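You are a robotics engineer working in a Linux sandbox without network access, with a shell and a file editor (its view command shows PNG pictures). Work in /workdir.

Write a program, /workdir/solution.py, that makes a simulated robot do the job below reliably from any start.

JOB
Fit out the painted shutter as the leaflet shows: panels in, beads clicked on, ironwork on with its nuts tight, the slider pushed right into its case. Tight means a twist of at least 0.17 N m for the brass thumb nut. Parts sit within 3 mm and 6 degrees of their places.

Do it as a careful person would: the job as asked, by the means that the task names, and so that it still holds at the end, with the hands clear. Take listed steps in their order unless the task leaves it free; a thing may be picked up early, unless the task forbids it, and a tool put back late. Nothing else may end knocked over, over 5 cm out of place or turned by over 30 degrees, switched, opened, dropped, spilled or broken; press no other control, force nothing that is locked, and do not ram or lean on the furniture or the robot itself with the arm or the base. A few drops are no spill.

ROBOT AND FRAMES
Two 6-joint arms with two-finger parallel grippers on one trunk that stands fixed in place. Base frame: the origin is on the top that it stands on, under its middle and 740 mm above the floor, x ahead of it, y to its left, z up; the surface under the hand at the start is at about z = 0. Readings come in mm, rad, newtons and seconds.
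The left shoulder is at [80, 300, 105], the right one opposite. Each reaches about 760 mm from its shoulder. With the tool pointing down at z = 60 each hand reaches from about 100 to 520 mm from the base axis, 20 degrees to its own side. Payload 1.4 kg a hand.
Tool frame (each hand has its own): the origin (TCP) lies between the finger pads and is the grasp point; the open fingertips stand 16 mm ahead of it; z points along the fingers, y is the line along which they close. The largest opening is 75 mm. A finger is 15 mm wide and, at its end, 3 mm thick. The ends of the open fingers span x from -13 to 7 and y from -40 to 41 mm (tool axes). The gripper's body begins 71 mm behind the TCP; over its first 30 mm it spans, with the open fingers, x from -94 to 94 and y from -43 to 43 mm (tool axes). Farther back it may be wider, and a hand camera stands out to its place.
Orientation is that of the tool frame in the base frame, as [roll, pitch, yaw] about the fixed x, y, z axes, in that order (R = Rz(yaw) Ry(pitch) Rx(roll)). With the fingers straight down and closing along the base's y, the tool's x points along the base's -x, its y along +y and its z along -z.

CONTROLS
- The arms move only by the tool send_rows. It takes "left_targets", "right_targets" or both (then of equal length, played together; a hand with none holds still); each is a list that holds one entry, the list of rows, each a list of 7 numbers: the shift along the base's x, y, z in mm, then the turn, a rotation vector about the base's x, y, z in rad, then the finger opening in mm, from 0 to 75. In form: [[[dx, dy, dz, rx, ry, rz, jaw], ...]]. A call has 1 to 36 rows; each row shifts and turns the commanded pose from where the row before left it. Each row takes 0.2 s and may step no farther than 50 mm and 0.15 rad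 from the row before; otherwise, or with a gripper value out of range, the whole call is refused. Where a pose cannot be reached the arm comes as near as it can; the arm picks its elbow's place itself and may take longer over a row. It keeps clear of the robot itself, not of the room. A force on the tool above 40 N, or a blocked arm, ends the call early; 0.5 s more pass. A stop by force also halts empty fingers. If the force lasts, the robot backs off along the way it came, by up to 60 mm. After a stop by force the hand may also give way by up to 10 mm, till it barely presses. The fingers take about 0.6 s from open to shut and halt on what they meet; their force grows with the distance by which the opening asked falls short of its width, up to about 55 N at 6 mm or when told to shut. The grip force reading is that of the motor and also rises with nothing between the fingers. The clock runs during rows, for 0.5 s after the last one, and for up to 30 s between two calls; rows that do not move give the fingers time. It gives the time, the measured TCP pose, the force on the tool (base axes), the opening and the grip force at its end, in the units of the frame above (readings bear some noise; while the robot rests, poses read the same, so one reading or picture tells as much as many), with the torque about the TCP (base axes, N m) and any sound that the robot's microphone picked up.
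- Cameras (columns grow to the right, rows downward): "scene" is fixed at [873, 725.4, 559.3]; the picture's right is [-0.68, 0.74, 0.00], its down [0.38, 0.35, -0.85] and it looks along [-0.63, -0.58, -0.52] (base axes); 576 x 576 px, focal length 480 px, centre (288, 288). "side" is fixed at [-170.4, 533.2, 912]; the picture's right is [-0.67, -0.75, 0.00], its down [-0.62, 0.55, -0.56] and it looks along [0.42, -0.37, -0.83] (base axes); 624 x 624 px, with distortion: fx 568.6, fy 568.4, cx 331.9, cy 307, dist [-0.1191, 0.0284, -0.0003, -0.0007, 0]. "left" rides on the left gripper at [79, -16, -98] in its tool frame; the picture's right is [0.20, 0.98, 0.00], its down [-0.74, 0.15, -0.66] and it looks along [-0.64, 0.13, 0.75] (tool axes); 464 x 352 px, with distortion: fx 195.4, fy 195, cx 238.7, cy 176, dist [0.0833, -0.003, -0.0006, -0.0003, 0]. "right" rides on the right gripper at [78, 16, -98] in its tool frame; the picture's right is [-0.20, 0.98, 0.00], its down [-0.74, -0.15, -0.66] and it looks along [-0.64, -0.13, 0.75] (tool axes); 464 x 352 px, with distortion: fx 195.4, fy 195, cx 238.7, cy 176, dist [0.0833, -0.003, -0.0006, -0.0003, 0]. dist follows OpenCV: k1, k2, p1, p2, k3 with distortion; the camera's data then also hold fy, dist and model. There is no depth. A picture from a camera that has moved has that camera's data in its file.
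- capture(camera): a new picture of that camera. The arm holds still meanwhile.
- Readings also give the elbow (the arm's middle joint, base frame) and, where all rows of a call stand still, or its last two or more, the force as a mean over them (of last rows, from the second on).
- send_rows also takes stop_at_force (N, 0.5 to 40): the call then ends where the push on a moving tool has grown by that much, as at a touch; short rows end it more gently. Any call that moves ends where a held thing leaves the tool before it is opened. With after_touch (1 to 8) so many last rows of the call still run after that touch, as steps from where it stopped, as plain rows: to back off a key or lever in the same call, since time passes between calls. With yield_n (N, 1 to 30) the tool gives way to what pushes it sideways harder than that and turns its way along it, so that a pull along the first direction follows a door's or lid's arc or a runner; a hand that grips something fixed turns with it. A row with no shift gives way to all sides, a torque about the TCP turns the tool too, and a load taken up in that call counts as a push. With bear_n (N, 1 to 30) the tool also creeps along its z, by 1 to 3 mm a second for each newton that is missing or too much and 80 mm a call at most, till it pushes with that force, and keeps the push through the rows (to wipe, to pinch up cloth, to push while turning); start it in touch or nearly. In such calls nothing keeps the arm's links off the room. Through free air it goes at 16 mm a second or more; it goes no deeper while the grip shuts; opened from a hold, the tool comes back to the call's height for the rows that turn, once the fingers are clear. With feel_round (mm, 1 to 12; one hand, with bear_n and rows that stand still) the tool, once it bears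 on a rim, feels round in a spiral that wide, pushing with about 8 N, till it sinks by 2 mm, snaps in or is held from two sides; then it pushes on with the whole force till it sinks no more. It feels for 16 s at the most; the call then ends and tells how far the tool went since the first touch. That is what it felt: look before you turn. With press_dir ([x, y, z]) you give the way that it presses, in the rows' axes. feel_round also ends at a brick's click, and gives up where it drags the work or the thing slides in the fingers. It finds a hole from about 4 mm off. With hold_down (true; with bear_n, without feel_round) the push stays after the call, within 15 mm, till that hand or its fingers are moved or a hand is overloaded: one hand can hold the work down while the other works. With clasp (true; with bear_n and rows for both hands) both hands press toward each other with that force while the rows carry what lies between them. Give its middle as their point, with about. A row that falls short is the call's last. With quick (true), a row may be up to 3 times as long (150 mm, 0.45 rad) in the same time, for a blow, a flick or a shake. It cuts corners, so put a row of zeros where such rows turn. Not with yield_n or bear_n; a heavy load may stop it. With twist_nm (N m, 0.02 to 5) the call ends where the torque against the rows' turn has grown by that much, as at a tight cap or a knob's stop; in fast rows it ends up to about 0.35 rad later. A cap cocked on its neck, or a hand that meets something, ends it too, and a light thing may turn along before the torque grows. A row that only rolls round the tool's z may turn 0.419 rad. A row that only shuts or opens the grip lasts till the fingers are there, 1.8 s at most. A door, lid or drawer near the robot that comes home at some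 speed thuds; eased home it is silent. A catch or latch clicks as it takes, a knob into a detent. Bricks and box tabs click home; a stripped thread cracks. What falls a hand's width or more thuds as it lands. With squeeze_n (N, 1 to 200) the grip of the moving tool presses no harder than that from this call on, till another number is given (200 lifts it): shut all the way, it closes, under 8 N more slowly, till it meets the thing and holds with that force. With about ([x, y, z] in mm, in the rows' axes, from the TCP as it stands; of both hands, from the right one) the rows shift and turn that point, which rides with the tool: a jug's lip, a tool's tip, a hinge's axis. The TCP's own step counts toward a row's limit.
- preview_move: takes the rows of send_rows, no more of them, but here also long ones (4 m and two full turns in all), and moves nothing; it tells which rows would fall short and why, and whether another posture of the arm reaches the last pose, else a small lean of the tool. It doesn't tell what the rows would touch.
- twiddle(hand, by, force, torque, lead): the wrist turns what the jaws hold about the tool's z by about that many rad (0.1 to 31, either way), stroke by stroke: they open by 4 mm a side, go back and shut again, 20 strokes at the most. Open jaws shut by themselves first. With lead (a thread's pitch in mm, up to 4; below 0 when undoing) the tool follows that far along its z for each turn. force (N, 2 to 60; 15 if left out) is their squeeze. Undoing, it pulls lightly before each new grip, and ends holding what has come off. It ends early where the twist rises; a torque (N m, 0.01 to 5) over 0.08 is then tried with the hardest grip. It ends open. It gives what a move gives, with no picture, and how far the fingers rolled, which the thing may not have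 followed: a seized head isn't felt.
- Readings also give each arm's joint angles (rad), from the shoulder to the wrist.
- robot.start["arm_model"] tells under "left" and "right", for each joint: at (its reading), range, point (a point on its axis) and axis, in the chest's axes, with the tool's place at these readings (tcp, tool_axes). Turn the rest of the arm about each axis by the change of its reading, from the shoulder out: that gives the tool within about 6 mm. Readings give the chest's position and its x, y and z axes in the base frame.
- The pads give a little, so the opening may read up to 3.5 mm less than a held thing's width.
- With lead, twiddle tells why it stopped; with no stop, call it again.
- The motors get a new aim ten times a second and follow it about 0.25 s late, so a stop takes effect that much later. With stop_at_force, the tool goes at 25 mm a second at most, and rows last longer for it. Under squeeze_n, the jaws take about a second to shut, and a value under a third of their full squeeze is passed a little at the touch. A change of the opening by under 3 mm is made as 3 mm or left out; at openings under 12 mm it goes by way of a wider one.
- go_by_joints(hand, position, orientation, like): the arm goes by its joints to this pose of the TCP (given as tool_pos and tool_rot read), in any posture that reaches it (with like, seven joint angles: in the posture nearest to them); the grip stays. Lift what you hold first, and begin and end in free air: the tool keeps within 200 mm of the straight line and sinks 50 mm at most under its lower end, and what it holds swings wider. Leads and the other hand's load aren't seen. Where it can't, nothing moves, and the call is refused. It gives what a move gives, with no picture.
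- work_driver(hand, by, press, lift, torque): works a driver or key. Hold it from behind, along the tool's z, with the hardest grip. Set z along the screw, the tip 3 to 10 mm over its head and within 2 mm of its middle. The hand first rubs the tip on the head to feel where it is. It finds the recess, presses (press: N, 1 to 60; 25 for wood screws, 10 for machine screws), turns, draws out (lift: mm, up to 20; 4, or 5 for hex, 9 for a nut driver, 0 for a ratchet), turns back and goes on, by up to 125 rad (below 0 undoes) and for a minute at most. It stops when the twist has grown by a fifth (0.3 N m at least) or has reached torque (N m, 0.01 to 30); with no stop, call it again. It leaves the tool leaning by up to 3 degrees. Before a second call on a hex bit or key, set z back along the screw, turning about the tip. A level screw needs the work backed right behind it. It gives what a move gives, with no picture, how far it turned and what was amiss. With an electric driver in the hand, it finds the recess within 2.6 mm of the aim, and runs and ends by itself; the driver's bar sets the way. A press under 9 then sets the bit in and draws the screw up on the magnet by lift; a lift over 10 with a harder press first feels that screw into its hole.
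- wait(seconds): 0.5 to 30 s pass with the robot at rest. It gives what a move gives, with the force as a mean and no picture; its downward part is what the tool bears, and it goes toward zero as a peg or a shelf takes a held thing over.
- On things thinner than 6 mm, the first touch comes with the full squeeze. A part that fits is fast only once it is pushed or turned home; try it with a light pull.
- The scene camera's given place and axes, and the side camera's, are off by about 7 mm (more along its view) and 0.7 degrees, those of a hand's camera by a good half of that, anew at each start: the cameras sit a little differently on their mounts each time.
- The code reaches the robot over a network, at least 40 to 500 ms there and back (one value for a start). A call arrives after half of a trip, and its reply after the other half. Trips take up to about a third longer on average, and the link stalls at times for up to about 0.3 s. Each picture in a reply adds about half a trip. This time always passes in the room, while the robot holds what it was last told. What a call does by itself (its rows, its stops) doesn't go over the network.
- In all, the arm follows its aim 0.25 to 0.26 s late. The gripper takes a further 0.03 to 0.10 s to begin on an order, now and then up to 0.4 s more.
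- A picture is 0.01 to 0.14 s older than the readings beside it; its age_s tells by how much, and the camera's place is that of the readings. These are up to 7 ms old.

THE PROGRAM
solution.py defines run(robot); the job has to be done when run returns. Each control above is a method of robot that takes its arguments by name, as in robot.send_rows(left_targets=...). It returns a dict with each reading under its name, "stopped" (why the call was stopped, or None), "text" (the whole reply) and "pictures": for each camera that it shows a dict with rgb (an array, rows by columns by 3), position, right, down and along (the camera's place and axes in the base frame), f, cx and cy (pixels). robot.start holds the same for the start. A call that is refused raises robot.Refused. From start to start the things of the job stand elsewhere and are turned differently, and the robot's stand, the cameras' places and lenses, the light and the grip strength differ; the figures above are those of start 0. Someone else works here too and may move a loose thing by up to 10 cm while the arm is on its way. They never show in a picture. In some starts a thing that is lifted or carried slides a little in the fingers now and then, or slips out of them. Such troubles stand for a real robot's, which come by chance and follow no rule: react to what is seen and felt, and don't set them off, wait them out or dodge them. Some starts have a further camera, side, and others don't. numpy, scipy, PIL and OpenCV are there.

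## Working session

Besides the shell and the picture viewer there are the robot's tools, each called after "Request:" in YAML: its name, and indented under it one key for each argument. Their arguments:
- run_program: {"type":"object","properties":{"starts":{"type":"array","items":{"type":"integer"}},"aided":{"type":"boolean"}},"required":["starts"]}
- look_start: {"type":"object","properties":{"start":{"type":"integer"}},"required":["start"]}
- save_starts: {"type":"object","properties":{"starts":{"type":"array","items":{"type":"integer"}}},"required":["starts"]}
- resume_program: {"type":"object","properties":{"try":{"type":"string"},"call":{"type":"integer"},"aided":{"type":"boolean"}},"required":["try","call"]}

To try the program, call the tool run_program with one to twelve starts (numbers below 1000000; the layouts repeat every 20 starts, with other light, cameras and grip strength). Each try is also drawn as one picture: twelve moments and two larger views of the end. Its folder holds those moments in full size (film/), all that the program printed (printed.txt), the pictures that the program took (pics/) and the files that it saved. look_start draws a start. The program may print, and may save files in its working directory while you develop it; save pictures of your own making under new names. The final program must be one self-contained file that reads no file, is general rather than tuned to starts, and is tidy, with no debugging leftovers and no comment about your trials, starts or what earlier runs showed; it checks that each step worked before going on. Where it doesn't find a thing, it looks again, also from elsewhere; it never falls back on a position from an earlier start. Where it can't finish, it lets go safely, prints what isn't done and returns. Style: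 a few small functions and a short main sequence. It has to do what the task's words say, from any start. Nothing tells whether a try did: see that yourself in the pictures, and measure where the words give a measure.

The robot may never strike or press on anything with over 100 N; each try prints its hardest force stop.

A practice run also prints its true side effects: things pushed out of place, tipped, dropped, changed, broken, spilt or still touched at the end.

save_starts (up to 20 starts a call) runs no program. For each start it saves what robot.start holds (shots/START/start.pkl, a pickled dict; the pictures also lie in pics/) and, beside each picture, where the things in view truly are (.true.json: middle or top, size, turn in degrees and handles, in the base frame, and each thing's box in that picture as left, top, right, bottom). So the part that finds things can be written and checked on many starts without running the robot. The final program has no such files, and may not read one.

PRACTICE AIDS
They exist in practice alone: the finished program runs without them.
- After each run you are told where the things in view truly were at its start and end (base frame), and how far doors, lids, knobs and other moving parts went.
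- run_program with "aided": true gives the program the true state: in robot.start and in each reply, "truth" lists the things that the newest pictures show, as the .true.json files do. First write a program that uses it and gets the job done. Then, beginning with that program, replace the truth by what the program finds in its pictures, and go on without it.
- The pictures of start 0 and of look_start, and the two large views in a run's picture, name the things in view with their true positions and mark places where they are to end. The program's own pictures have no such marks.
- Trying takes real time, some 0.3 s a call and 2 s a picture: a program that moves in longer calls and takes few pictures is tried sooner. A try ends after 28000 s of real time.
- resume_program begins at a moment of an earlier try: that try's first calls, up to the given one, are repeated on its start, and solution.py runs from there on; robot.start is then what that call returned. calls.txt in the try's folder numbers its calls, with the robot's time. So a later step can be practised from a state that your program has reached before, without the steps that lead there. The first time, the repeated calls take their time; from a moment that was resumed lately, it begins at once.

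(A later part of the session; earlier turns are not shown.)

View /workdir/v/sc.png

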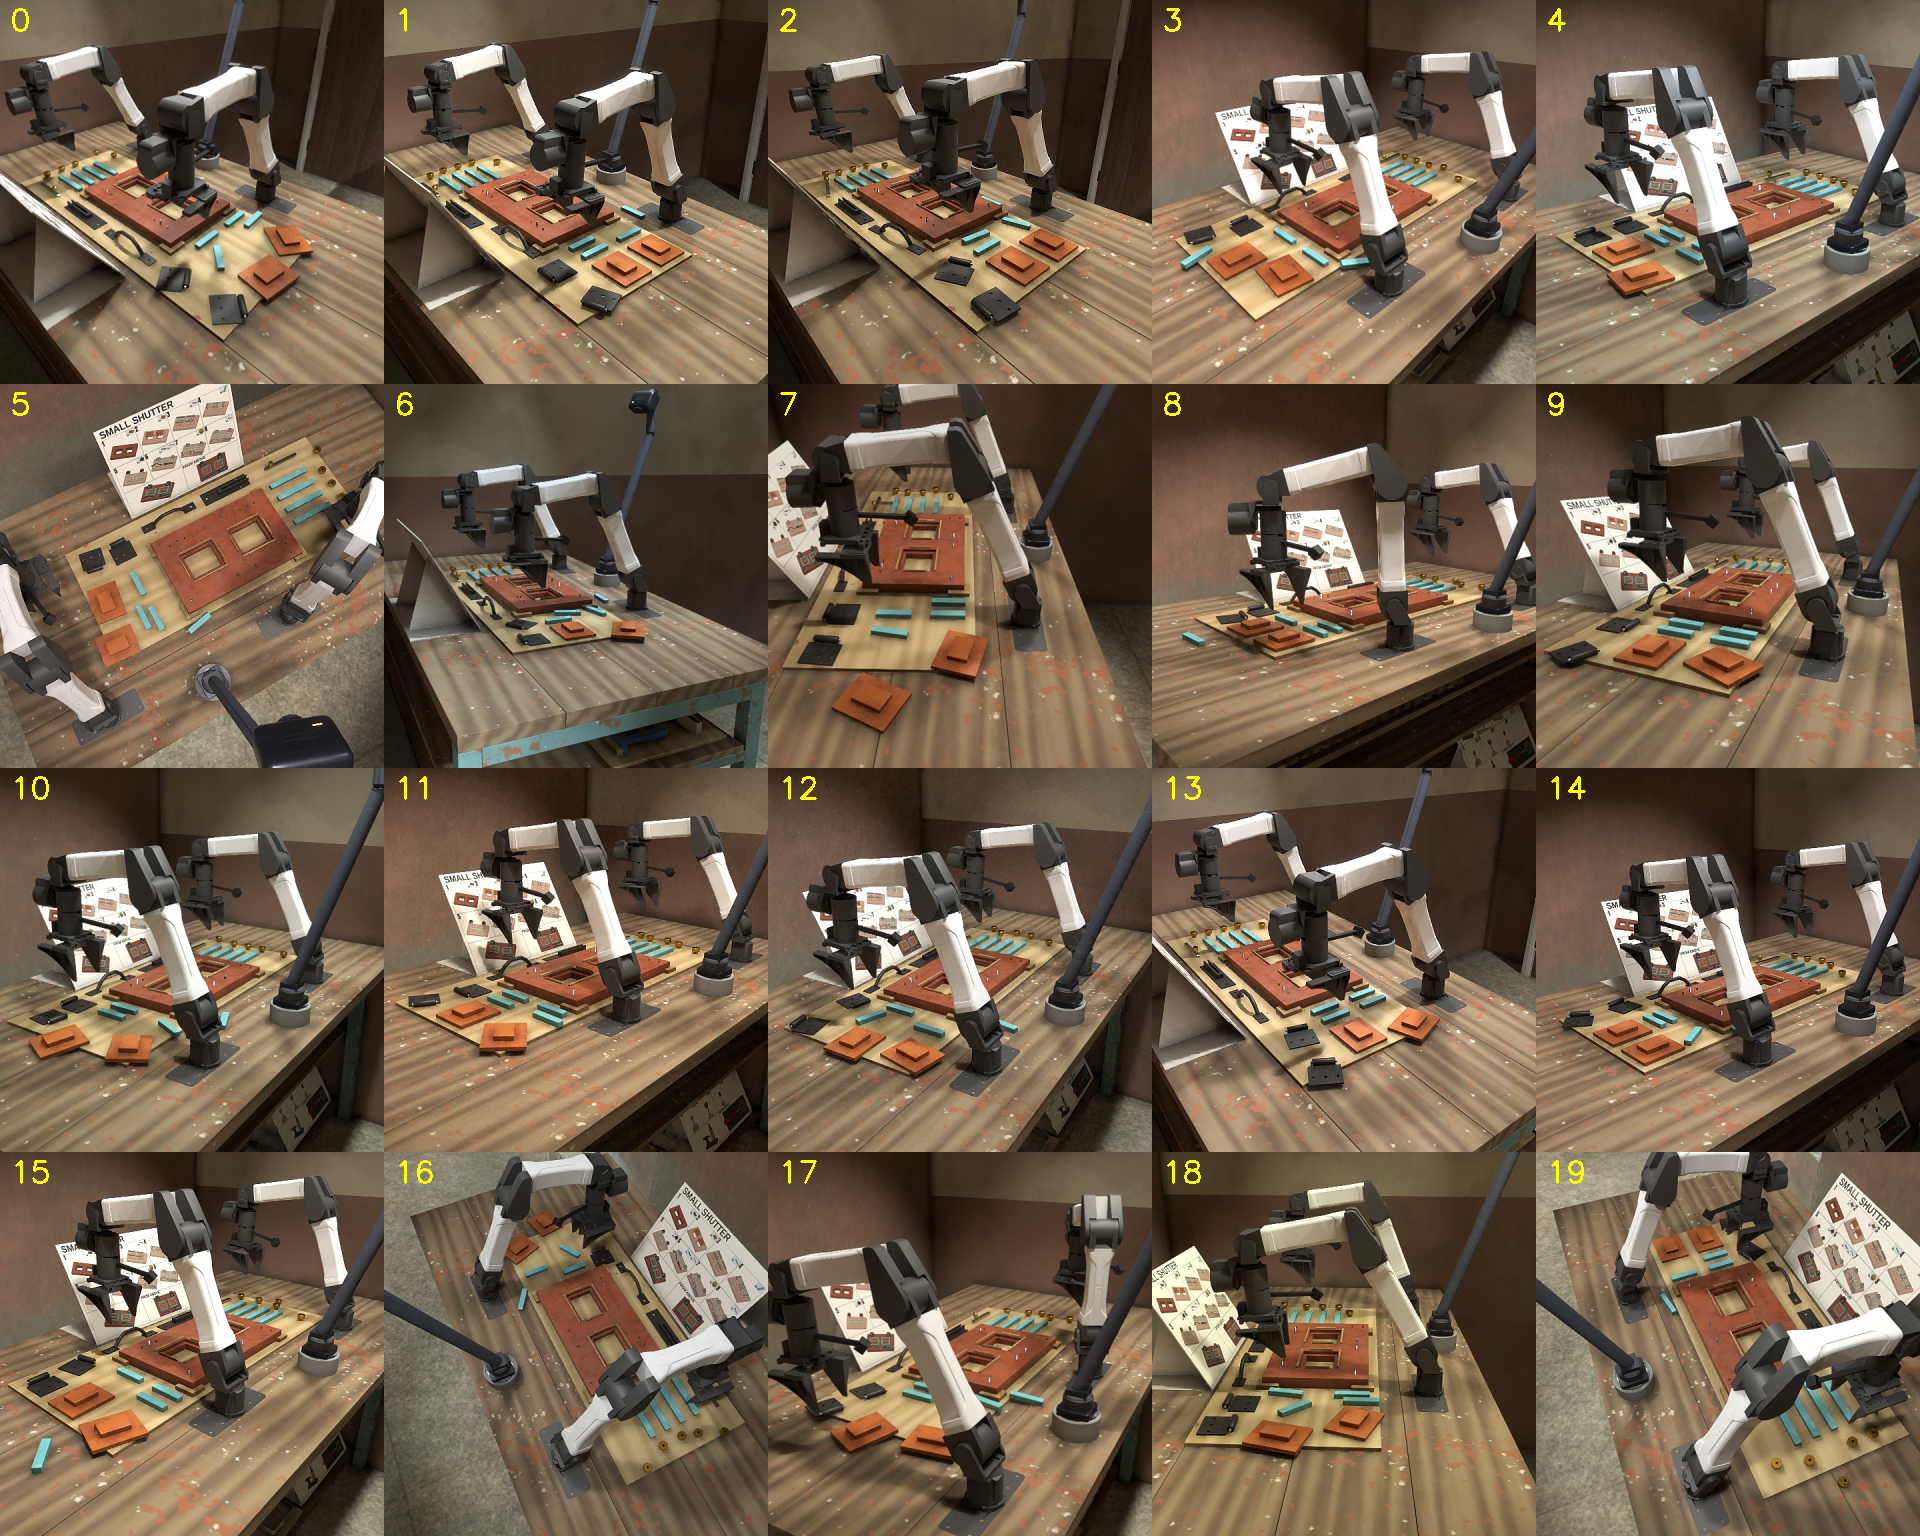

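```bash
cd /workdir; mkdir -p exp; cat > exp/base.py <<'E'
import numpy as np, pickle, time, cv2
from scipy.spatial.transform import Rotation as Rot
LOG=[]
class Rec:
    def __init__(s,robot):
        s.r=robot; s.last=robot.start; s.Refused=robot.Refused; s.start=robot.start
        LOG.append(('start',{},robot.start))
    def __getattr__(s,n):
        def f(**k):
            r=getattr(s.r,n)(**k); LOG.append((n,k,r))
            if 'left_tool_pos' in r: s.last=r
            return r
        return f
def pose(r,h): return np.array(r[h+'_tool_pos'],float),Rot.from_euler('xyz',r[h+'_tool_rot'])
def down(yaw=0,pitch=0):
    return Rot.from_euler('z',yaw,degrees=True)*Rot.from_euler('y',-pitch,degrees=True)*Rot.from_matrix(np.diag([-1.,1,-1]))
JAW={'left':75,'right':75}
def rel(R,h,d,w=(0,0,0),jaw=None,step=35,rest=0,**k):
    if jaw is not None: JAW[h]=jaw
    d=np.array(d,float);w=np.array(w,float)
    n=int(max(1,np.ceil(np.linalg.norm(d)/step),np.ceil(np.linalg.norm(w)/.14)))
    rows=[[*map(float,d/n),*map(float,w/n),JAW[h]]]*n+[[0,0,0,0,0,0,JAW[h]]]*rest
    return R.send_rows(**{h+'_targets':[rows]},**k)
def goto(R,h,p,q,jaw=None,it=1,**k):
    for i in range(it):
        p0,q0=pose(R.last,h)
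        r=rel(R,h,np.array(p)-p0,(q*q0.inv()).as_rotvec(),jaw,**k)
        p1,q1=pose(r,h)
        print(h,'goto',np.round(p),'err',(p1-p).round(1),np.degrees((q1*q.inv()).as_rotvec()).round(1),'F',r[h+'_force'],'t',r['time_s'],r['stopped'],list(r.get('pictures',{})))
    return r
def run(robot):
    R=Rec(robot)
    try: main(R)
    finally: pickle.dump(LOG,open('log.pkl','wb'))
E
cat > exp/e1.py <<'E'
def main(R):
    t=time.time()
    r=goto(R,'left',[380,297,200],down())
    print(r['text']); print(r.keys()); print(time.time()-t)
    r=rel(R,'left',[0,0,0]); print(r['left_tool_pos'])
    r=rel(R,'left',[0,0,0]); print(r['left_tool_pos'])
    for d in [(1,0,0),(1,0,0),(1,0,0),(1,0,0),(-1,0,0),(-1,0,0),(-1,0,0),(0,1,0),(0,1,0),(0,1,0),(0,-1,0),(0,-1,0),(0,-1,0),(0,0,1),(0,0,1),(0,0,1),(0,0,-1),(0,0,-1),(0,0,-1)]:
        r=rel(R,'left',d); print(d,r['left_tool_pos'],r['left_tool_rot'],r['left_force'],r['time_s'])
    r=R.capture(camera='left'); print(r['text'],r.keys())
    print(R.preview_move(left_targets=[[[200,-300,0,0,0,0,75]]]))
    for y in (120,20,-80):
      for z in (260,170):
        goto(R,'left',[500+(z-170)*.35,y,z],down(-10,45),it=1)
        R.capture(camera='left')
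    goto(R,'left',[380,200,200],down())
E
cat exp/base.py exp/e1.py > solution.py
```

```text
(no output)
```

Request:
run_program:
  starts: [4]
  aided: true

```text
start 4: the program ran to its end; ended at 30 s after 37 calls; force stops 0; side effects: none; picture: runs/002_start4/film.png
truly, at the start (base frame, mm): orange shutter panel middle [232.0, 390.0, 20.0], turned 81.0 degrees; orange shutter panel middle [361.0, 347.0, 20.0], turned -90.0 degrees; black shutter hinge middle [482.0, 360.0, 17.0], turned -90.0 degrees; black shutter hinge middle [482.0, 252.0, 17.0], turned -90.0 degrees; black bow handle middle [512.0, 70.0, 31.0], turned -90.0 degrees; black tower bolt case middle [512.0, -139.0, 18.0], turned -90.0 degrees; tower bolt slider middle [512.0, -352.0, 26.0], turned -90.0 degrees; long teal bead strip middle [302.0, -340.0, 16.0], turned -90.0 degrees; long teal bead strip middle [350.0, -340.0, 16.0], turned -90.0 degrees; long teal bead strip middle [398.0, -340.0, 16.0], turned -90.0 degrees; long teal bead strip middle [446.0, -340.0, 16.0], turned -90.0 degrees; short teal bead strip middle [239.0, 255.0, 16.0], turned -90.0 degrees; short teal bead strip middle [239.0, 208.0, 16.0], turned -90.0 degrees; short teal bead strip middle [361.0, 255.0, 16.0], turned -90.0 degrees; short teal bead strip middle [361.0, 208.0, 16.0], turned -90.0 degrees; brass thumb nut middle [240.0, -398.0, 19.0], turned -56.0 degrees
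truly, at the end (base frame, mm): orange shutter panel middle [232.0, 390.0, 20.0], turned 81.0 degrees; orange shutter panel middle [361.0, 347.0, 20.0], turned -90.0 degrees; black shutter hinge middle [482.0, 360.0, 17.0], turned -90.0 degrees; black shutter hinge middle [482.0, 252.0, 17.0], turned -90.0 degrees; black bow handle middle [512.0, 70.0, 31.0], turned -90.0 degrees; black tower bolt case middle [512.0, -139.0, 18.0], turned -90.0 degrees; tower bolt slider middle [512.0, -352.0, 26.0], turned -90.0 degrees; long teal bead strip middle [302.0, -340.0, 16.0], turned -90.0 degrees; long teal bead strip middle [350.0, -340.0, 16.0], turned -90.0 degrees; long teal bead strip middle [398.0, -340.0, 16.0], turned -90.0 degrees; long teal bead strip middle [446.0, -340.0, 16.0], turned -90.0 degrees; short teal bead strip middle [239.0, 255.0, 16.0], turned -90.0 degrees; short teal bead strip middle [239.0, 208.0, 16.0], turned -90.0 degrees; short teal bead strip middle [361.0, 255.0, 16.0], turned -90.0 degrees; short teal bead strip middle [361.0, 208.0, 16.0], turned -90.0 degrees; brass thumb nut middle [240.0, -398.0, 19.0], turned -56.0 degrees
'foot_top_z': [9.0, 25.0]}, {'name': 'black bow handle', 'centre': [512.0, 70.0, 31.0], 'size': [190.0, 26.0, 44.0], 'yaw': -90.0, 'tilt': 0, 'foot_top_z': [9.0, 53.0]}, {'name': 'black tower bolt case', 'centre': [512.0, -139.0, 18.0], 'size': [168.0, 44.0, 18.0], 'yaw': -90.0, 'tilt': 0, 'foot_top_z': [9.0, 27.0]}, {'name': 'tower bolt slider', 'centre': [512.0, -352.0, 26.0], 'size': [125.0, 16.0, 34.0], 'yaw': -90.0, 'tilt': 0, 'foot_top_z': [9.0, 43.0]}, {'name': 'long teal bead strip', 'centre': [302.0, -340.0, 16.0], 'size': [138.0, 18.0, 14.0], 'yaw': -90.0, 'tilt': 0, 'foot_top_z': [9.0, 23.0]}, {'name':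 'long teal bead strip', 'centre': [350.0, -340.0, 16.0], 'size': [138.0, 18.0, 14.0], 'yaw': -90.0, 'tilt': 0, 'foot_top_z': [9.0, 23.0]}, {'name': 'long teal bead strip', 'centre': [398.0, -340.0, 16.0], 'size': [138.0, 18.0, 14.0], 'yaw': -90.0, 'tilt': 0, 'foot_top_z': [9.0, 23.0]}, {'name': 'long teal bead strip', 'centre': [446.0, -340.0, 16.0], 'size': [138.0, 18.0, 14.0], 'yaw': -90.0, 'tilt': 0, 'foot_top_z': [9.0, 23.0]}, {'name': 'short teal bead strip', 'centre': [239.0, 255.0, 16.0], 'size': [18.0, 80.0, 14.0], 'yaw': -90.0, 'tilt': 0, 'foot_top_z': [9.0, 23.0]}, {'name': 'short teal bead strip', 'centre': [239.0, 208.0, 16.0], 'size': [18.0, 80.0, 14.0], 'yaw': -90.0, 'tilt': 0, 'foot_top_z': [9.0, 23.0]}, {'name': 'short teal bead strip', 'centre': [361.0, 255.0, 16.0], 'size': [18.0, 80.0, 14.0], 'yaw': -90.0, 'tilt': 0, 'foot_top_z': [9.0, 23.0]}, {'name': 'short teal bead strip', 'centre': [361.0, 208.0, 16.0], 'size': [18.0, 80.0, 14.0], 'yaw': -90.0, 'tilt': 0, 'foot_top_z': [9.0, 23.0]}, {'name': 'brass thumb nut', 'centre': [240.0, -398.0, 19.0], 'size': [24.0, 24.0, 20.0], 'yaw': -56.0, 'tilt': 0, 'foot_top_z': [9.0, 29.0]}], 'pictures': {}}
left goto [532. 120. 260.] err [-0.5 -1.  -2.4] [-0.2  0.4 -0.2] F [1.6, -0.9, 1.7] t 20.7 None []
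left goto [500. 120. 170.] err [0.8 0.3 0.6] [ 0.3 -0.  -0.4] F [1.5, -0.3, 0.9] t 22.1 None []
left goto [532.  20. 260.] err [ -5.7  14.5 -13.1] [-0.1 -0.4 -0.2] F [-1.7, 0.2, -0.5] t 23.9 None []
left goto [500.  20. 170.] err [-0.7  2.3 -2.4] [0.4 0.6 0.1] F [1.2, -0.7, 1.0] t 25.2 None []
left goto [532. -80. 260.] err [-17.5  55.3 -47.2] [-0.4 -0.4  0.2] F [-0.1, 0.3, -0.7] t 26.6 None []
left goto [500. -80. 170.] err [ 0.1 10.2  6.9] [-0.2  0.1 -0.1] F [1.0, -0.3, 0.6] t 28.0 None []
left goto [380 200 200] err [ 33.1 -73.1 -10.9] [ -0.6 -13.   -2.1] F [1.0, 0.0, 1.2] t 30.1 None []
```

```bash
cd /workdir; ls runs runs/002_start4 runs/002_start4/pics; cut -c1-260 runs/002_start4/printed.txt | head -90; head -5 runs/002_start4/calls.txt
```

```text
runs:
002_start4

runs/002_start4:
calls.txt
film
film.png
log.pkl
pics
printed.txt
solution.py

runs/002_start4/pics:
000_left.json
000_left.png
000_right.json
000_right.png
000_scene.json
000_scene.png
000_side.json
000_side.png
026_left.json
026_left.png
029_left.json
029_left.png
032_left.json
032_left.png
034_left.json
034_left.png
036_left.json
036_left.png
038_left.json
038_left.png
041_left.json
041_left.png
left goto [380 297 200] err [ 11.8  -0.1 -43.8] [-0.3 -0.1  0.2] F [-0.4, 0.1, -0.8] t 1.0 None []
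time_s: 1.0
left_tool_pos: [391.8, 296.9, 156.2]
left_tool_rot: [-3.136, 0.002, -3.138]
left_force: [-0.4, 0.1, -0.8]
left_moment: [0.02, -0.03, 0.0]
left_gripper_width: 75.0
left_grip_force: 0.0
left_joint angles: [0.005, 0.422, 0.0, 1.185, 1.532, 1.566, 0.009]
left_elbow: [188.0, 298.9, 346.2]
left hand out of reach, approached as far as the arm can: row 2 (row 2: joint 4 at its end (1 is at the shoulder); short by 20.0 mm and 0.0 rad)
right_tool_pos: [399.5, -297.8, 131.0]
right_tool_rot: [3.138, 0.007, 3.136]
right_force: [0.6, 0.3, 0.7]
right_moment: [0.0, 0.0, 0.0]
right_gripper_width: 75.0
right_grip_force: 0.0
right_joint angles: [0.003, 0.433, 0.0, 1.272, 1.429, 1.567, 0.009]
right_elbow: [191.3, -300.0, 344.9]
left joints allow a turn about the tool's z of: [2.094, -2.094]
chest position: [-0.1, 0.1, 104.7]
chest axes: [[1.0, 0.0, 0.0], [0.0, 1.0, 0.0], [0.0, 0.0, 1.0]]
dict_keys(['stopped', 'text', 'time_s', 'left_tool_pos', 'left_tool_rot', 'left_force', 'left_moment', 'left_gripper_width', 'left_grip_force', 'left_joint angles', 'left_elbow', 'left hand out of reach, approached as far as the arm can', 'right_tool_pos', 'ri
0.5667345523834229
[391.8, 296.9, 156.2]
[391.8, 296.9, 156.2]
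(1, 0, 0) [391.8, 296.9, 156.2] [-3.136, 0.002, -3.138] [0.0, 0.5, -0.8] 3.5
(1, 0, 0) [391.9, 296.8, 156.1] [-3.136, 0.002, -3.138] [-0.3, -0.7, -1.2] 4.3
(1, 0, 0) [393.6, 296.5, 157.3] [-3.136, 0.007, -3.138] [-1.7, 0.0, -0.2] 5.3
(1, 0, 0) [393.7, 296.5, 157.3] [-3.136, 0.007, -3.138] [-1.9, -0.8, -2.4] 6.1
(-1, 0, 0) [393.7, 296.5, 157.3] [-3.136, 0.007, -3.138] [-1.8, -1.1, -0.8] 6.9
(-1, 0, 0) [392.0, 296.9, 156.5] [-3.136, 0.003, -3.138] [1.6, -0.2, 0.3] 7.7
(-1, 0, 0) [391.1, 296.7, 156.9] [-3.136, 0.002, -3.138] [0.8, 0.3, 0.1] 8.5
(0, 1, 0) [391.0, 297.1, 157.2] [-3.136, 0.003, -3.136] [1.1, -0.4, 1.0] 9.3
(0, 1, 0) [390.2, 298.1, 156.5] [-3.136, 0.0, -3.135] [-0.6, -1.1, 0.0] 10.1
(0, 1, 0) [390.3, 298.0, 156.4] [-3.136, 0.0, -3.135] [-0.2, 0.2, -0.1] 11.0
(0, -1, 0) [390.3, 298.0, 156.4] [-3.136, 0.0, -3.135] [0.0, -0.9, 0.0] 11.8
(0, -1, 0) [391.0, 297.3, 156.9] [-3.136, 0.002, -3.136] [-0.9, 0.6, -0.9] 12.6
(0, -1, 0) [390.8, 296.6, 156.8] [-3.136, 0.004, -3.138] [0.3, 0.2, 0.0] 13.4
(0, 0, 1) [390.8, 296.8, 157.3] [-3.136, 0.004, -3.138] [-0.9, -0.2, -0.4] 14.2
(0, 0, 1) [390.8, 296.8, 157.3] [-3.136, 0.004, -3.138] [-0.5, -0.9, -0.9] 15.0
(0, 0, 1) [390.4, 296.0, 158.6] [-3.14, 0.007, 3.142] [1.6, -0.1, 0.3] 15.8
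(0, 0, -1) [389.3, 296.3, 158.2] [-3.14, 0.005, -3.14] [1.2, -0.4, 1.1] 16.6
(0, 0, -1) [390.7, 296.5, 158.8] [-3.138, 0.007, -3.14] [-0.8, -1.0, -0.3] 17.4
(0, 0, -1) [390.7, 296.4, 158.6] [-3.138, 0.007, -3.14] [1.0, -0.2, -0.2] 18.2
taken dict_keys(['stopped', 'text', 'taken', 'truth', 'pictures'])
{'stopped': None, 'text': 'left hand would fall short: row 1 (row 1: joint 4 at its end (1 is at the shoulder); short by 348.0 mm and 0.0 rad; no clear posture reaches the last pose from here)', 'left hand would fall short': 'row 1 (row 1: joint 4 at its end (
left goto [532. 120. 260.] err [-0.5 -1.  -2.4] [-0.2  0.4 -0.2] F [1.6, -0.9, 1.7] t 20.7 None []
left goto [500. 120. 170.] err [0.8 0.3 0.6] [ 0.3 -0.  -0.4] F [1.5, -0.3, 0.9] t 22.1 None []
left goto [532.  20. 260.] err [ -5.7  14.5 -13.1] [-0.1 -0.4 -0.2] F [-1.7, 0.2, -0.5] t 23.9 None []
left goto [500.  20. 170.] err [-0.7  2.3 -2.4] [0.4 0.6 0.1] F [1.2, -0.7, 1.0] t 25.2 None []
left goto [532. -80. 260.] err [-17.5  55.3 -47.2] [-0.4 -0.4  0.2] F [-0.1, 0.3, -0.7] t 26.6 None []
left goto [500. -80. 170.] err [ 0.1 10.2  6.9] [-0.2  0.1 -0.1] F [1.0, -0.3, 0.6] t 28.0 None []
left goto [380 200 200] err [ 33.1 -73.1 -10.9] [ -0.6 -13.   -2.1] F [1.0, 0.0, 1.2] t 30.1 None []
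1 1.0 s send_rows
2 1.9 s send_rows
3 2.7 s send_rows
4 3.5 s send_rows
5 4.3 s send_rows
```

```bash
cd /workdir; python3 -c "
import cv2,numpy as np
ims=[cv2.imread(f'runs/002_start4/pics/{n}_left.png')[::-1,::-1] for n in ['029','032','034','036','038','041']]
cv2.imwrite('v/a.png',cv2.resize(np.vstack([np.hstack(ims[0::2]),np.hstack(ims[1::2])]),None,fx=1.4,fy=1.4,interpolation=cv2.INTER_CUBIC))
"
```

```text
(no output)
```

View /workdir/v/a.png

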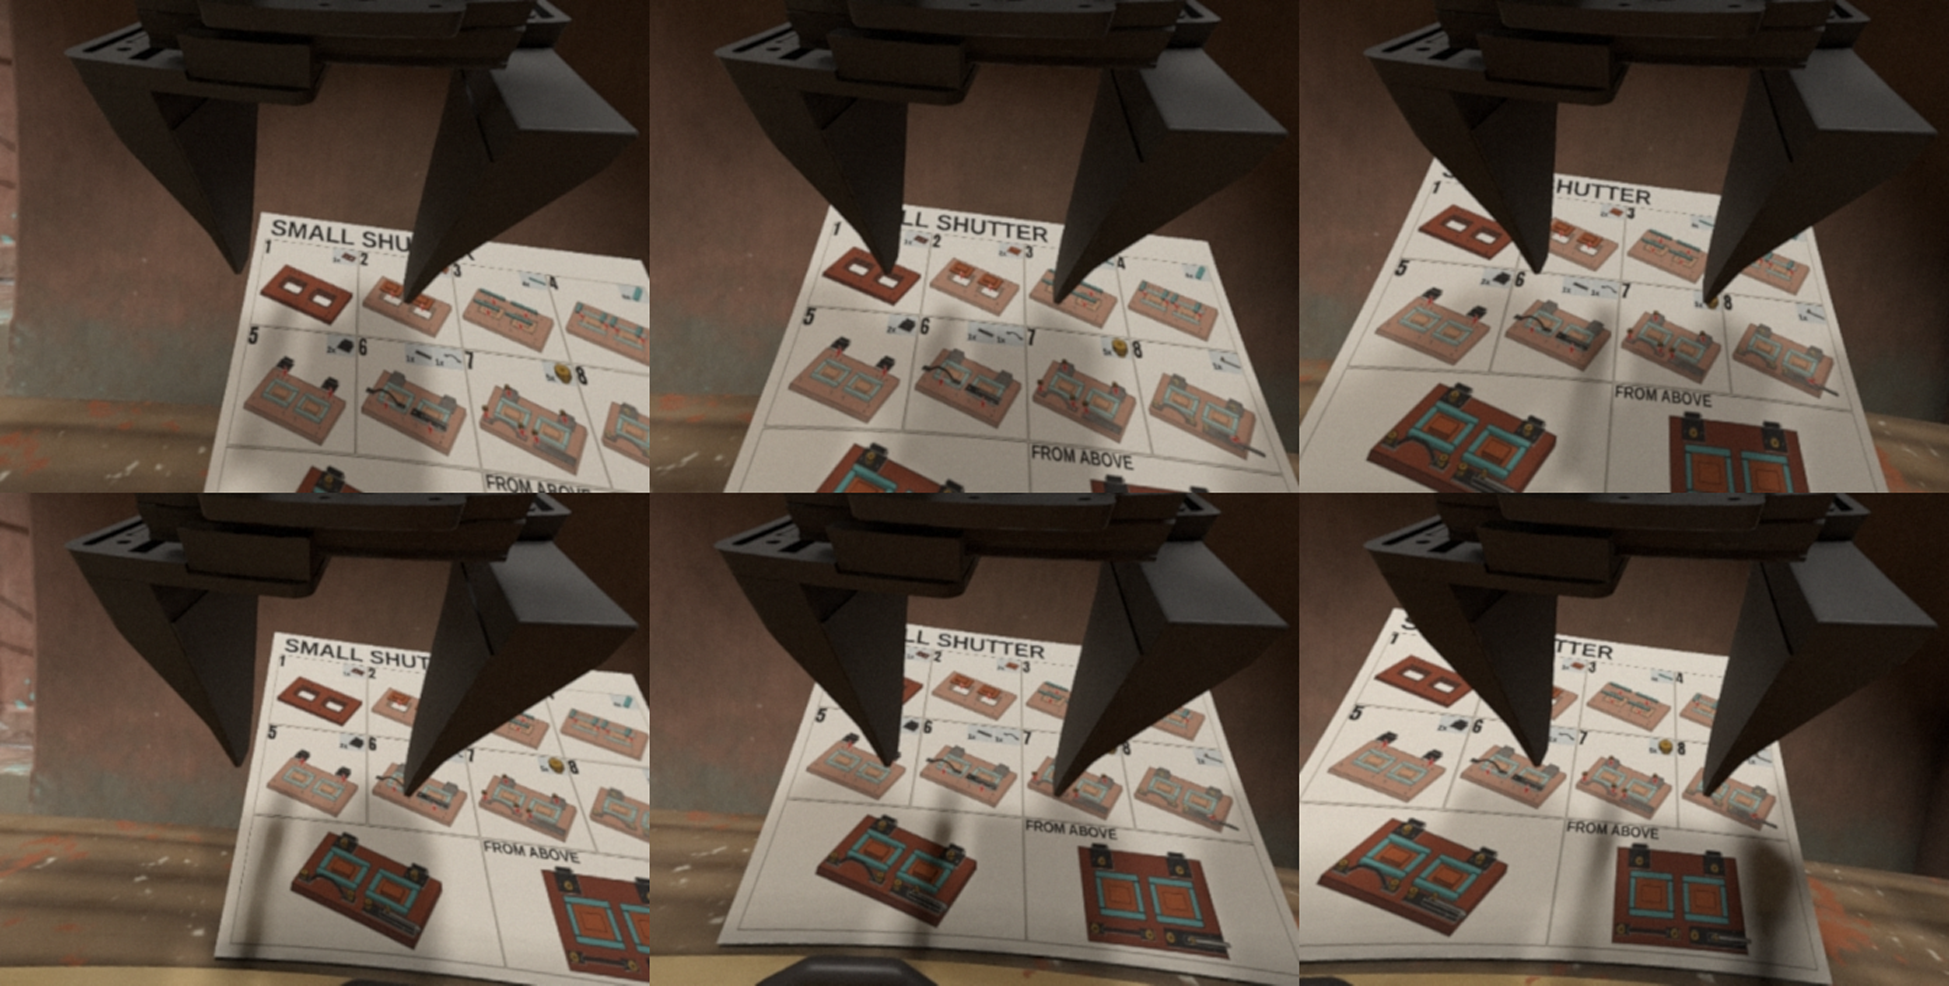

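```bash
cd /workdir; cat > kin0.py <<'E'
import pickle,numpy as np
from scipy.spatial.transform import Rotation as Rot
np.set_printoptions(precision=3,suppress=True,linewidth=150)
def poe(m,q,upto=7):
    R=np.eye(3);t=np.zeros(3);pts=[];ax=[]
    for i in range(7):
        a=np.array(m['axis'][i]);p=np.array(m['point'][i])
        pts.append(R@p+t);ax.append(R@a)
        if not a.any(): continue
        r=Rot.from_rotvec(a/np.linalg.norm(a)*(q[i]-m['at'][i])).as_matrix()
        t=t+R@(p-r@p);R=R@r
    return R@np.array(m['tcp'])+t,R@np.array(m['tool_axes']).T,np.array(pts),np.array(ax)
for i in (0,5,8,17):
  s=pickle.load(open(f'shots/{i}/start.pkl','rb'))
  for h in ('left','right'):
    m=s['arm_model'][h]
    p,R,pts,ax=poe(m,[0,0,0,np.pi/2,np.pi/2,np.pi/2,0])
    print(i,h,p,Rot.from_matrix(R).as_euler('xyz'),pts[3:].ravel(),np.array(m['range'])[[0,6]].ravel(), ax[[0,5,6]].round().ravel())
L=pickle.load(open('runs/002_start4/log.pkl','rb'))
m=L[0][2]['arm_model']['left']
for n,k,r in L[-16:]:
    if 'left_tool_pos' in r:
        p,R,_,_=poe(m,r['left_joint angles']);print(p+[0,0,105]-r['left_tool_pos'],r['chest position'],r['left_joint angles'])
    for c,p in r.get('pictures',{}).items():
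        Rt=Rot.from_euler('xyz',last['left_tool_rot']).as_matrix()
        print('cam',Rt.T@(p['position']-last['left_tool_pos']),Rt.T@p['right'],Rt.T@p['along'],p['position'],p['along'])
    if 'left_tool_pos' in r:last=r
E
python3 kin0.py
```

```text
0 left [280.992 300.009  83.714] [ 3.142 -0.    -3.142] [ 79.995 300.009 264.028 324.936 299.972 324.032 364.514 300.025 250.058 324.96  299.932 214.729] [-2.583  3.019 -2.059  2.059] [ 0.  0. -1.  1. -0. -0.  0. -0.  1.]
0 right [ 281.006 -299.992   83.748] [-3.142  0.     3.142] [  79.987 -299.967  264.063  324.991 -299.937  324.014  364.511 -300.04   250.001  325.033 -300.008  214.709] [-2.583  3.019 -2.059  2.059] [ 0.  0.  1. -1. -0. -0.  0. -0. -1.]
5 left [280.968 299.944  83.778] [3.142 0.    3.141] [ 79.975 299.963 264.05  324.927 299.911 324.097 364.485 299.978 250.021 325.018 299.979 214.796] [-2.583  3.019 -2.059  2.059] [ 0.  0. -1.  1. -0.  0. -0. -0.  1.]
5 right [ 280.936 -299.976   83.71 ] [-3.142  0.    -3.141] [  79.946 -299.94   264.063  324.988 -299.947  324.08   364.436 -300.003  250.052  324.959 -299.945  214.778] [-2.583  3.019 -2.059  2.059] [ 0.  0.  1. -1. -0.  0.  0. -0. -1.]
8 left [280.977 299.948  83.755] [-3.142 -0.    -3.142] [ 79.935 299.973 264.079 324.996 299.953 324.04  364.5   300.07  250.019 325.046 299.99  214.739] [-2.583  3.019 -2.059  2.059] [ 0.  0. -1.  1.  0. -0.  0.  0.  1.]
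8 right [ 281.063 -299.987   83.734] [ 3.142  0.    -3.142] [  79.995 -299.983  264.028  324.993 -300.004  324.033  364.545 -300.05   250.046  324.979 -299.96   214.731] [-2.583  3.019 -2.059  2.059] [ 0.  0.  1. -1. -0. -0.  0.  0. -1.]
17 left [281.008 299.989  83.74 ] [-3.141 -0.    -3.141] [ 79.947 299.948 264.032 324.951 300.024 324.015 364.484 300.027 250.009 325.012 300.038 214.711] [-2.583  3.019 -2.059  2.059] [ 0.  0. -1.  1.  0.  0.  0.  0.  1.]
17 right [ 280.909 -299.962   83.767] [ 3.142 -0.    -3.142] [  80.025 -300.016  264.066  324.975 -299.932  324.059  364.487 -299.946  249.965  324.956 -299.958  214.756] [-2.583  3.019 -2.059  2.059] [ 0.  0.  1. -1. -0.  0. -0.  0. -1.]
[ 0.355 -0.468 -0.258] [-0.1, 0.1, 104.7] [0.009, 0.415, 0.0, 1.187, 1.532, 1.567, 0.01]
cam [ 77.946 -16.124 -97.191] [0.204 0.979 0.   ] [-0.644  0.134  0.753] [312.1 280.5 255.3] [ 0.649  0.133 -0.749]
[ 0.019  0.316 -0.061] [-0.1, 0.1, 104.7] [0.403, 0.515, 0.0, 0.777, 1.082, 1.726, 0.166]
cam [ 78.195 -16.377 -97.224] [ 0.204  0.979 -0.   ] [-0.644  0.134  0.753] [406.1 124.8 271.8] [ 0.996 -0.042 -0.083]
[ 0.044 -0.297 -0.031] [-0.1, 0.1, 104.7] [0.435, 0.264, 0.0, 1.497, 0.613, 1.754, 0.18]
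cam [ 77.993 -16.608 -97.268] [ 0.205  0.979 -0.002] [-0.644  0.136  0.753] [375.9 126.2 184.2] [ 0.996 -0.043 -0.077]
[0.306 0.64  0.476] [-0.1, 0.1, 104.7] [0.581, 0.801, 0.0, 0.319, 1.271, 1.855, 0.293]
cam [ 77.433 -16.155 -97.513] [ 0.205  0.979 -0.   ] [-0.645  0.135  0.752] [401.1  40.5 260.3] [ 0.997 -0.042 -0.069]
[-0.158 -0.212  0.545] [-0.1, 0.1, 104.7] [0.639, 0.49, 0.0, 1.18, 0.754, 1.894, 0.342]
cam [ 77.88  -15.653 -97.485] [ 0.203  0.979 -0.   ] [-0.643  0.134  0.754] [374.6  28.  182.8] [ 0.995 -0.037 -0.089]
[ 0.428  0.148 -0.149] [-0.1, 0.1, 104.7] [0.698, 0.885, 0.0, 0.319, 1.215, 1.934, 0.391]
cam [ 77.802 -15.92  -97.564] [ 0.204  0.979 -0.   ] [-0.644  0.135  0.753] [389.  -19.1 225.8] [ 0.997 -0.037 -0.07 ]
[ 0.15  -0.127 -0.08 ] [-0.1, 0.1, 104.7] [0.784, 0.956, 0.0, 0.335, 1.162, 1.984, 0.459]
cam [ 78.086 -16.084 -97.302] [ 0.203  0.979 -0.001] [-0.643  0.134  0.754] [375.2 -63.8 190.6] [ 0.996 -0.042 -0.079]
[-0.088 -0.267  0.3  ] [-0.1, 0.1, 104.7] [0.449, 0.517, 0.0, 0.89, 1.524, 1.656, 0.401]
```

```bash
cd /workdir; python3 -c "
import pickle,cv2,numpy as np
from scipy.spatial.transform import Rotation as Rot
np.set_printoptions(precision=3,suppress=True,linewidth=150)
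for h in ('left','right'):
  ims=[]
  for i in range(20):
    s=pickle.load(open(f'shots/{i}/start.pkl','rb'))
    p=s['pictures'][h];Rt=Rot.from_euler('xyz',s[h+'_tool_rot']).as_matrix()
    if i<8: print(i,h,Rt.T@(p['position']-s[h+'_tool_pos']),Rt.T@p['right'],Rt.T@p['along'],p['f'],p['fy'],p['cx'],p['cy'],p['dist'])
    im=p['rgb'][:,:,::-1].copy()
    for x in range(0,464,58): im[:,x]=(0,255,0)
    for y in range(0,352,44): im[y]=(0,255,0)
    ims.append(im)
  if h=='left': cv2.imwrite('v/a.png',np.vstack([np.hstack(ims[k:k+4]) for k in range(0,12,4)]))
"
```

```text
0 left [ 78.098 -16.104 -97.409] [0.203 0.979 0.   ] [-0.643  0.133  0.754] 195.4 195.0 238.7 176.0 [ 0.083 -0.003 -0.001 -0.     0.   ]
1 left [ 77.96  -15.96  -97.438] [ 0.204  0.979 -0.001] [-0.643  0.135  0.753] 195.4 195.0 238.7 176.0 [ 0.083 -0.003 -0.001 -0.     0.   ]
2 left [ 78.103 -16.111 -97.434] [0.201 0.98  0.001] [-0.644  0.131  0.754] 195.4 195.0 238.7 176.0 [ 0.083 -0.003 -0.001 -0.     0.   ]
3 left [ 77.845 -15.972 -97.455] [0.203 0.979 0.   ] [-0.643  0.134  0.754] 195.4 195.0 238.7 176.0 [ 0.083 -0.003 -0.001 -0.     0.   ]
4 left [ 77.967 -16.164 -97.424] [0.204 0.979 0.001] [-0.643  0.134  0.754] 195.4 195.0 238.7 176.0 [ 0.083 -0.003 -0.001 -0.     0.   ]
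5 left [ 77.961 -15.863 -97.169] [ 0.202  0.979 -0.001] [-0.643  0.133  0.755] 195.4 195.0 238.7 176.0 [ 0.083 -0.003 -0.001 -0.     0.   ]
6 left [ 78.069 -15.868 -97.535] [ 0.205  0.979 -0.001] [-0.642  0.135  0.754] 195.4 195.0 238.7 176.0 [ 0.083 -0.003 -0.001 -0.     0.   ]
7 left [ 78.102 -16.106 -97.403] [ 0.202  0.979 -0.001] [-0.642  0.133  0.755] 195.4 195.0 238.7 176.0 [ 0.083 -0.003 -0.001 -0.     0.   ]
0 right [ 78.373  16.467 -98.519] [-0.202  0.979  0.001] [-0.642 -0.133  0.755] 195.4 195.0 238.7 176.0 [ 0.083 -0.003 -0.001 -0.     0.   ]
1 right [ 78.41   16.534 -98.666] [-0.202  0.979  0.001] [-0.643 -0.133  0.754] 195.4 195.0 238.7 176.0 [ 0.083 -0.003 -0.001 -0.     0.   ]
2 right [ 78.399  16.514 -98.635] [-0.203  0.979  0.   ] [-0.644 -0.134  0.753] 195.4 195.0 238.7 176.0 [ 0.083 -0.003 -0.001 -0.     0.   ]
3 right [ 78.498  16.711 -98.802] [-0.202  0.979  0.   ] [-0.643 -0.133  0.754] 195.4 195.0 238.7 176.0 [ 0.083 -0.003 -0.001 -0.     0.   ]
4 right [ 78.805  16.709 -98.395] [-0.201  0.98   0.   ] [-0.645 -0.132  0.753] 195.4 195.0 238.7 176.0 [ 0.083 -0.003 -0.001 -0.     0.   ]
5 right [ 78.095  16.821 -98.794] [-0.204  0.979 -0.001] [-0.642 -0.134  0.755] 195.4 195.0 238.7 176.0 [ 0.083 -0.003 -0.001 -0.     0.   ]
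6 right [ 78.765  16.266 -98.406] [-0.202  0.979 -0.002] [-0.644 -0.131  0.754] 195.4 195.0 238.7 176.0 [ 0.083 -0.003 -0.001 -0.     0.   ]
7 right [ 78.658  16.469 -98.609] [-0.203  0.979 -0.001] [-0.642 -0.133  0.755] 195.4 195.0 238.7 176.0 [ 0.083 -0.003 -0.001 -0.     0.   ]
```

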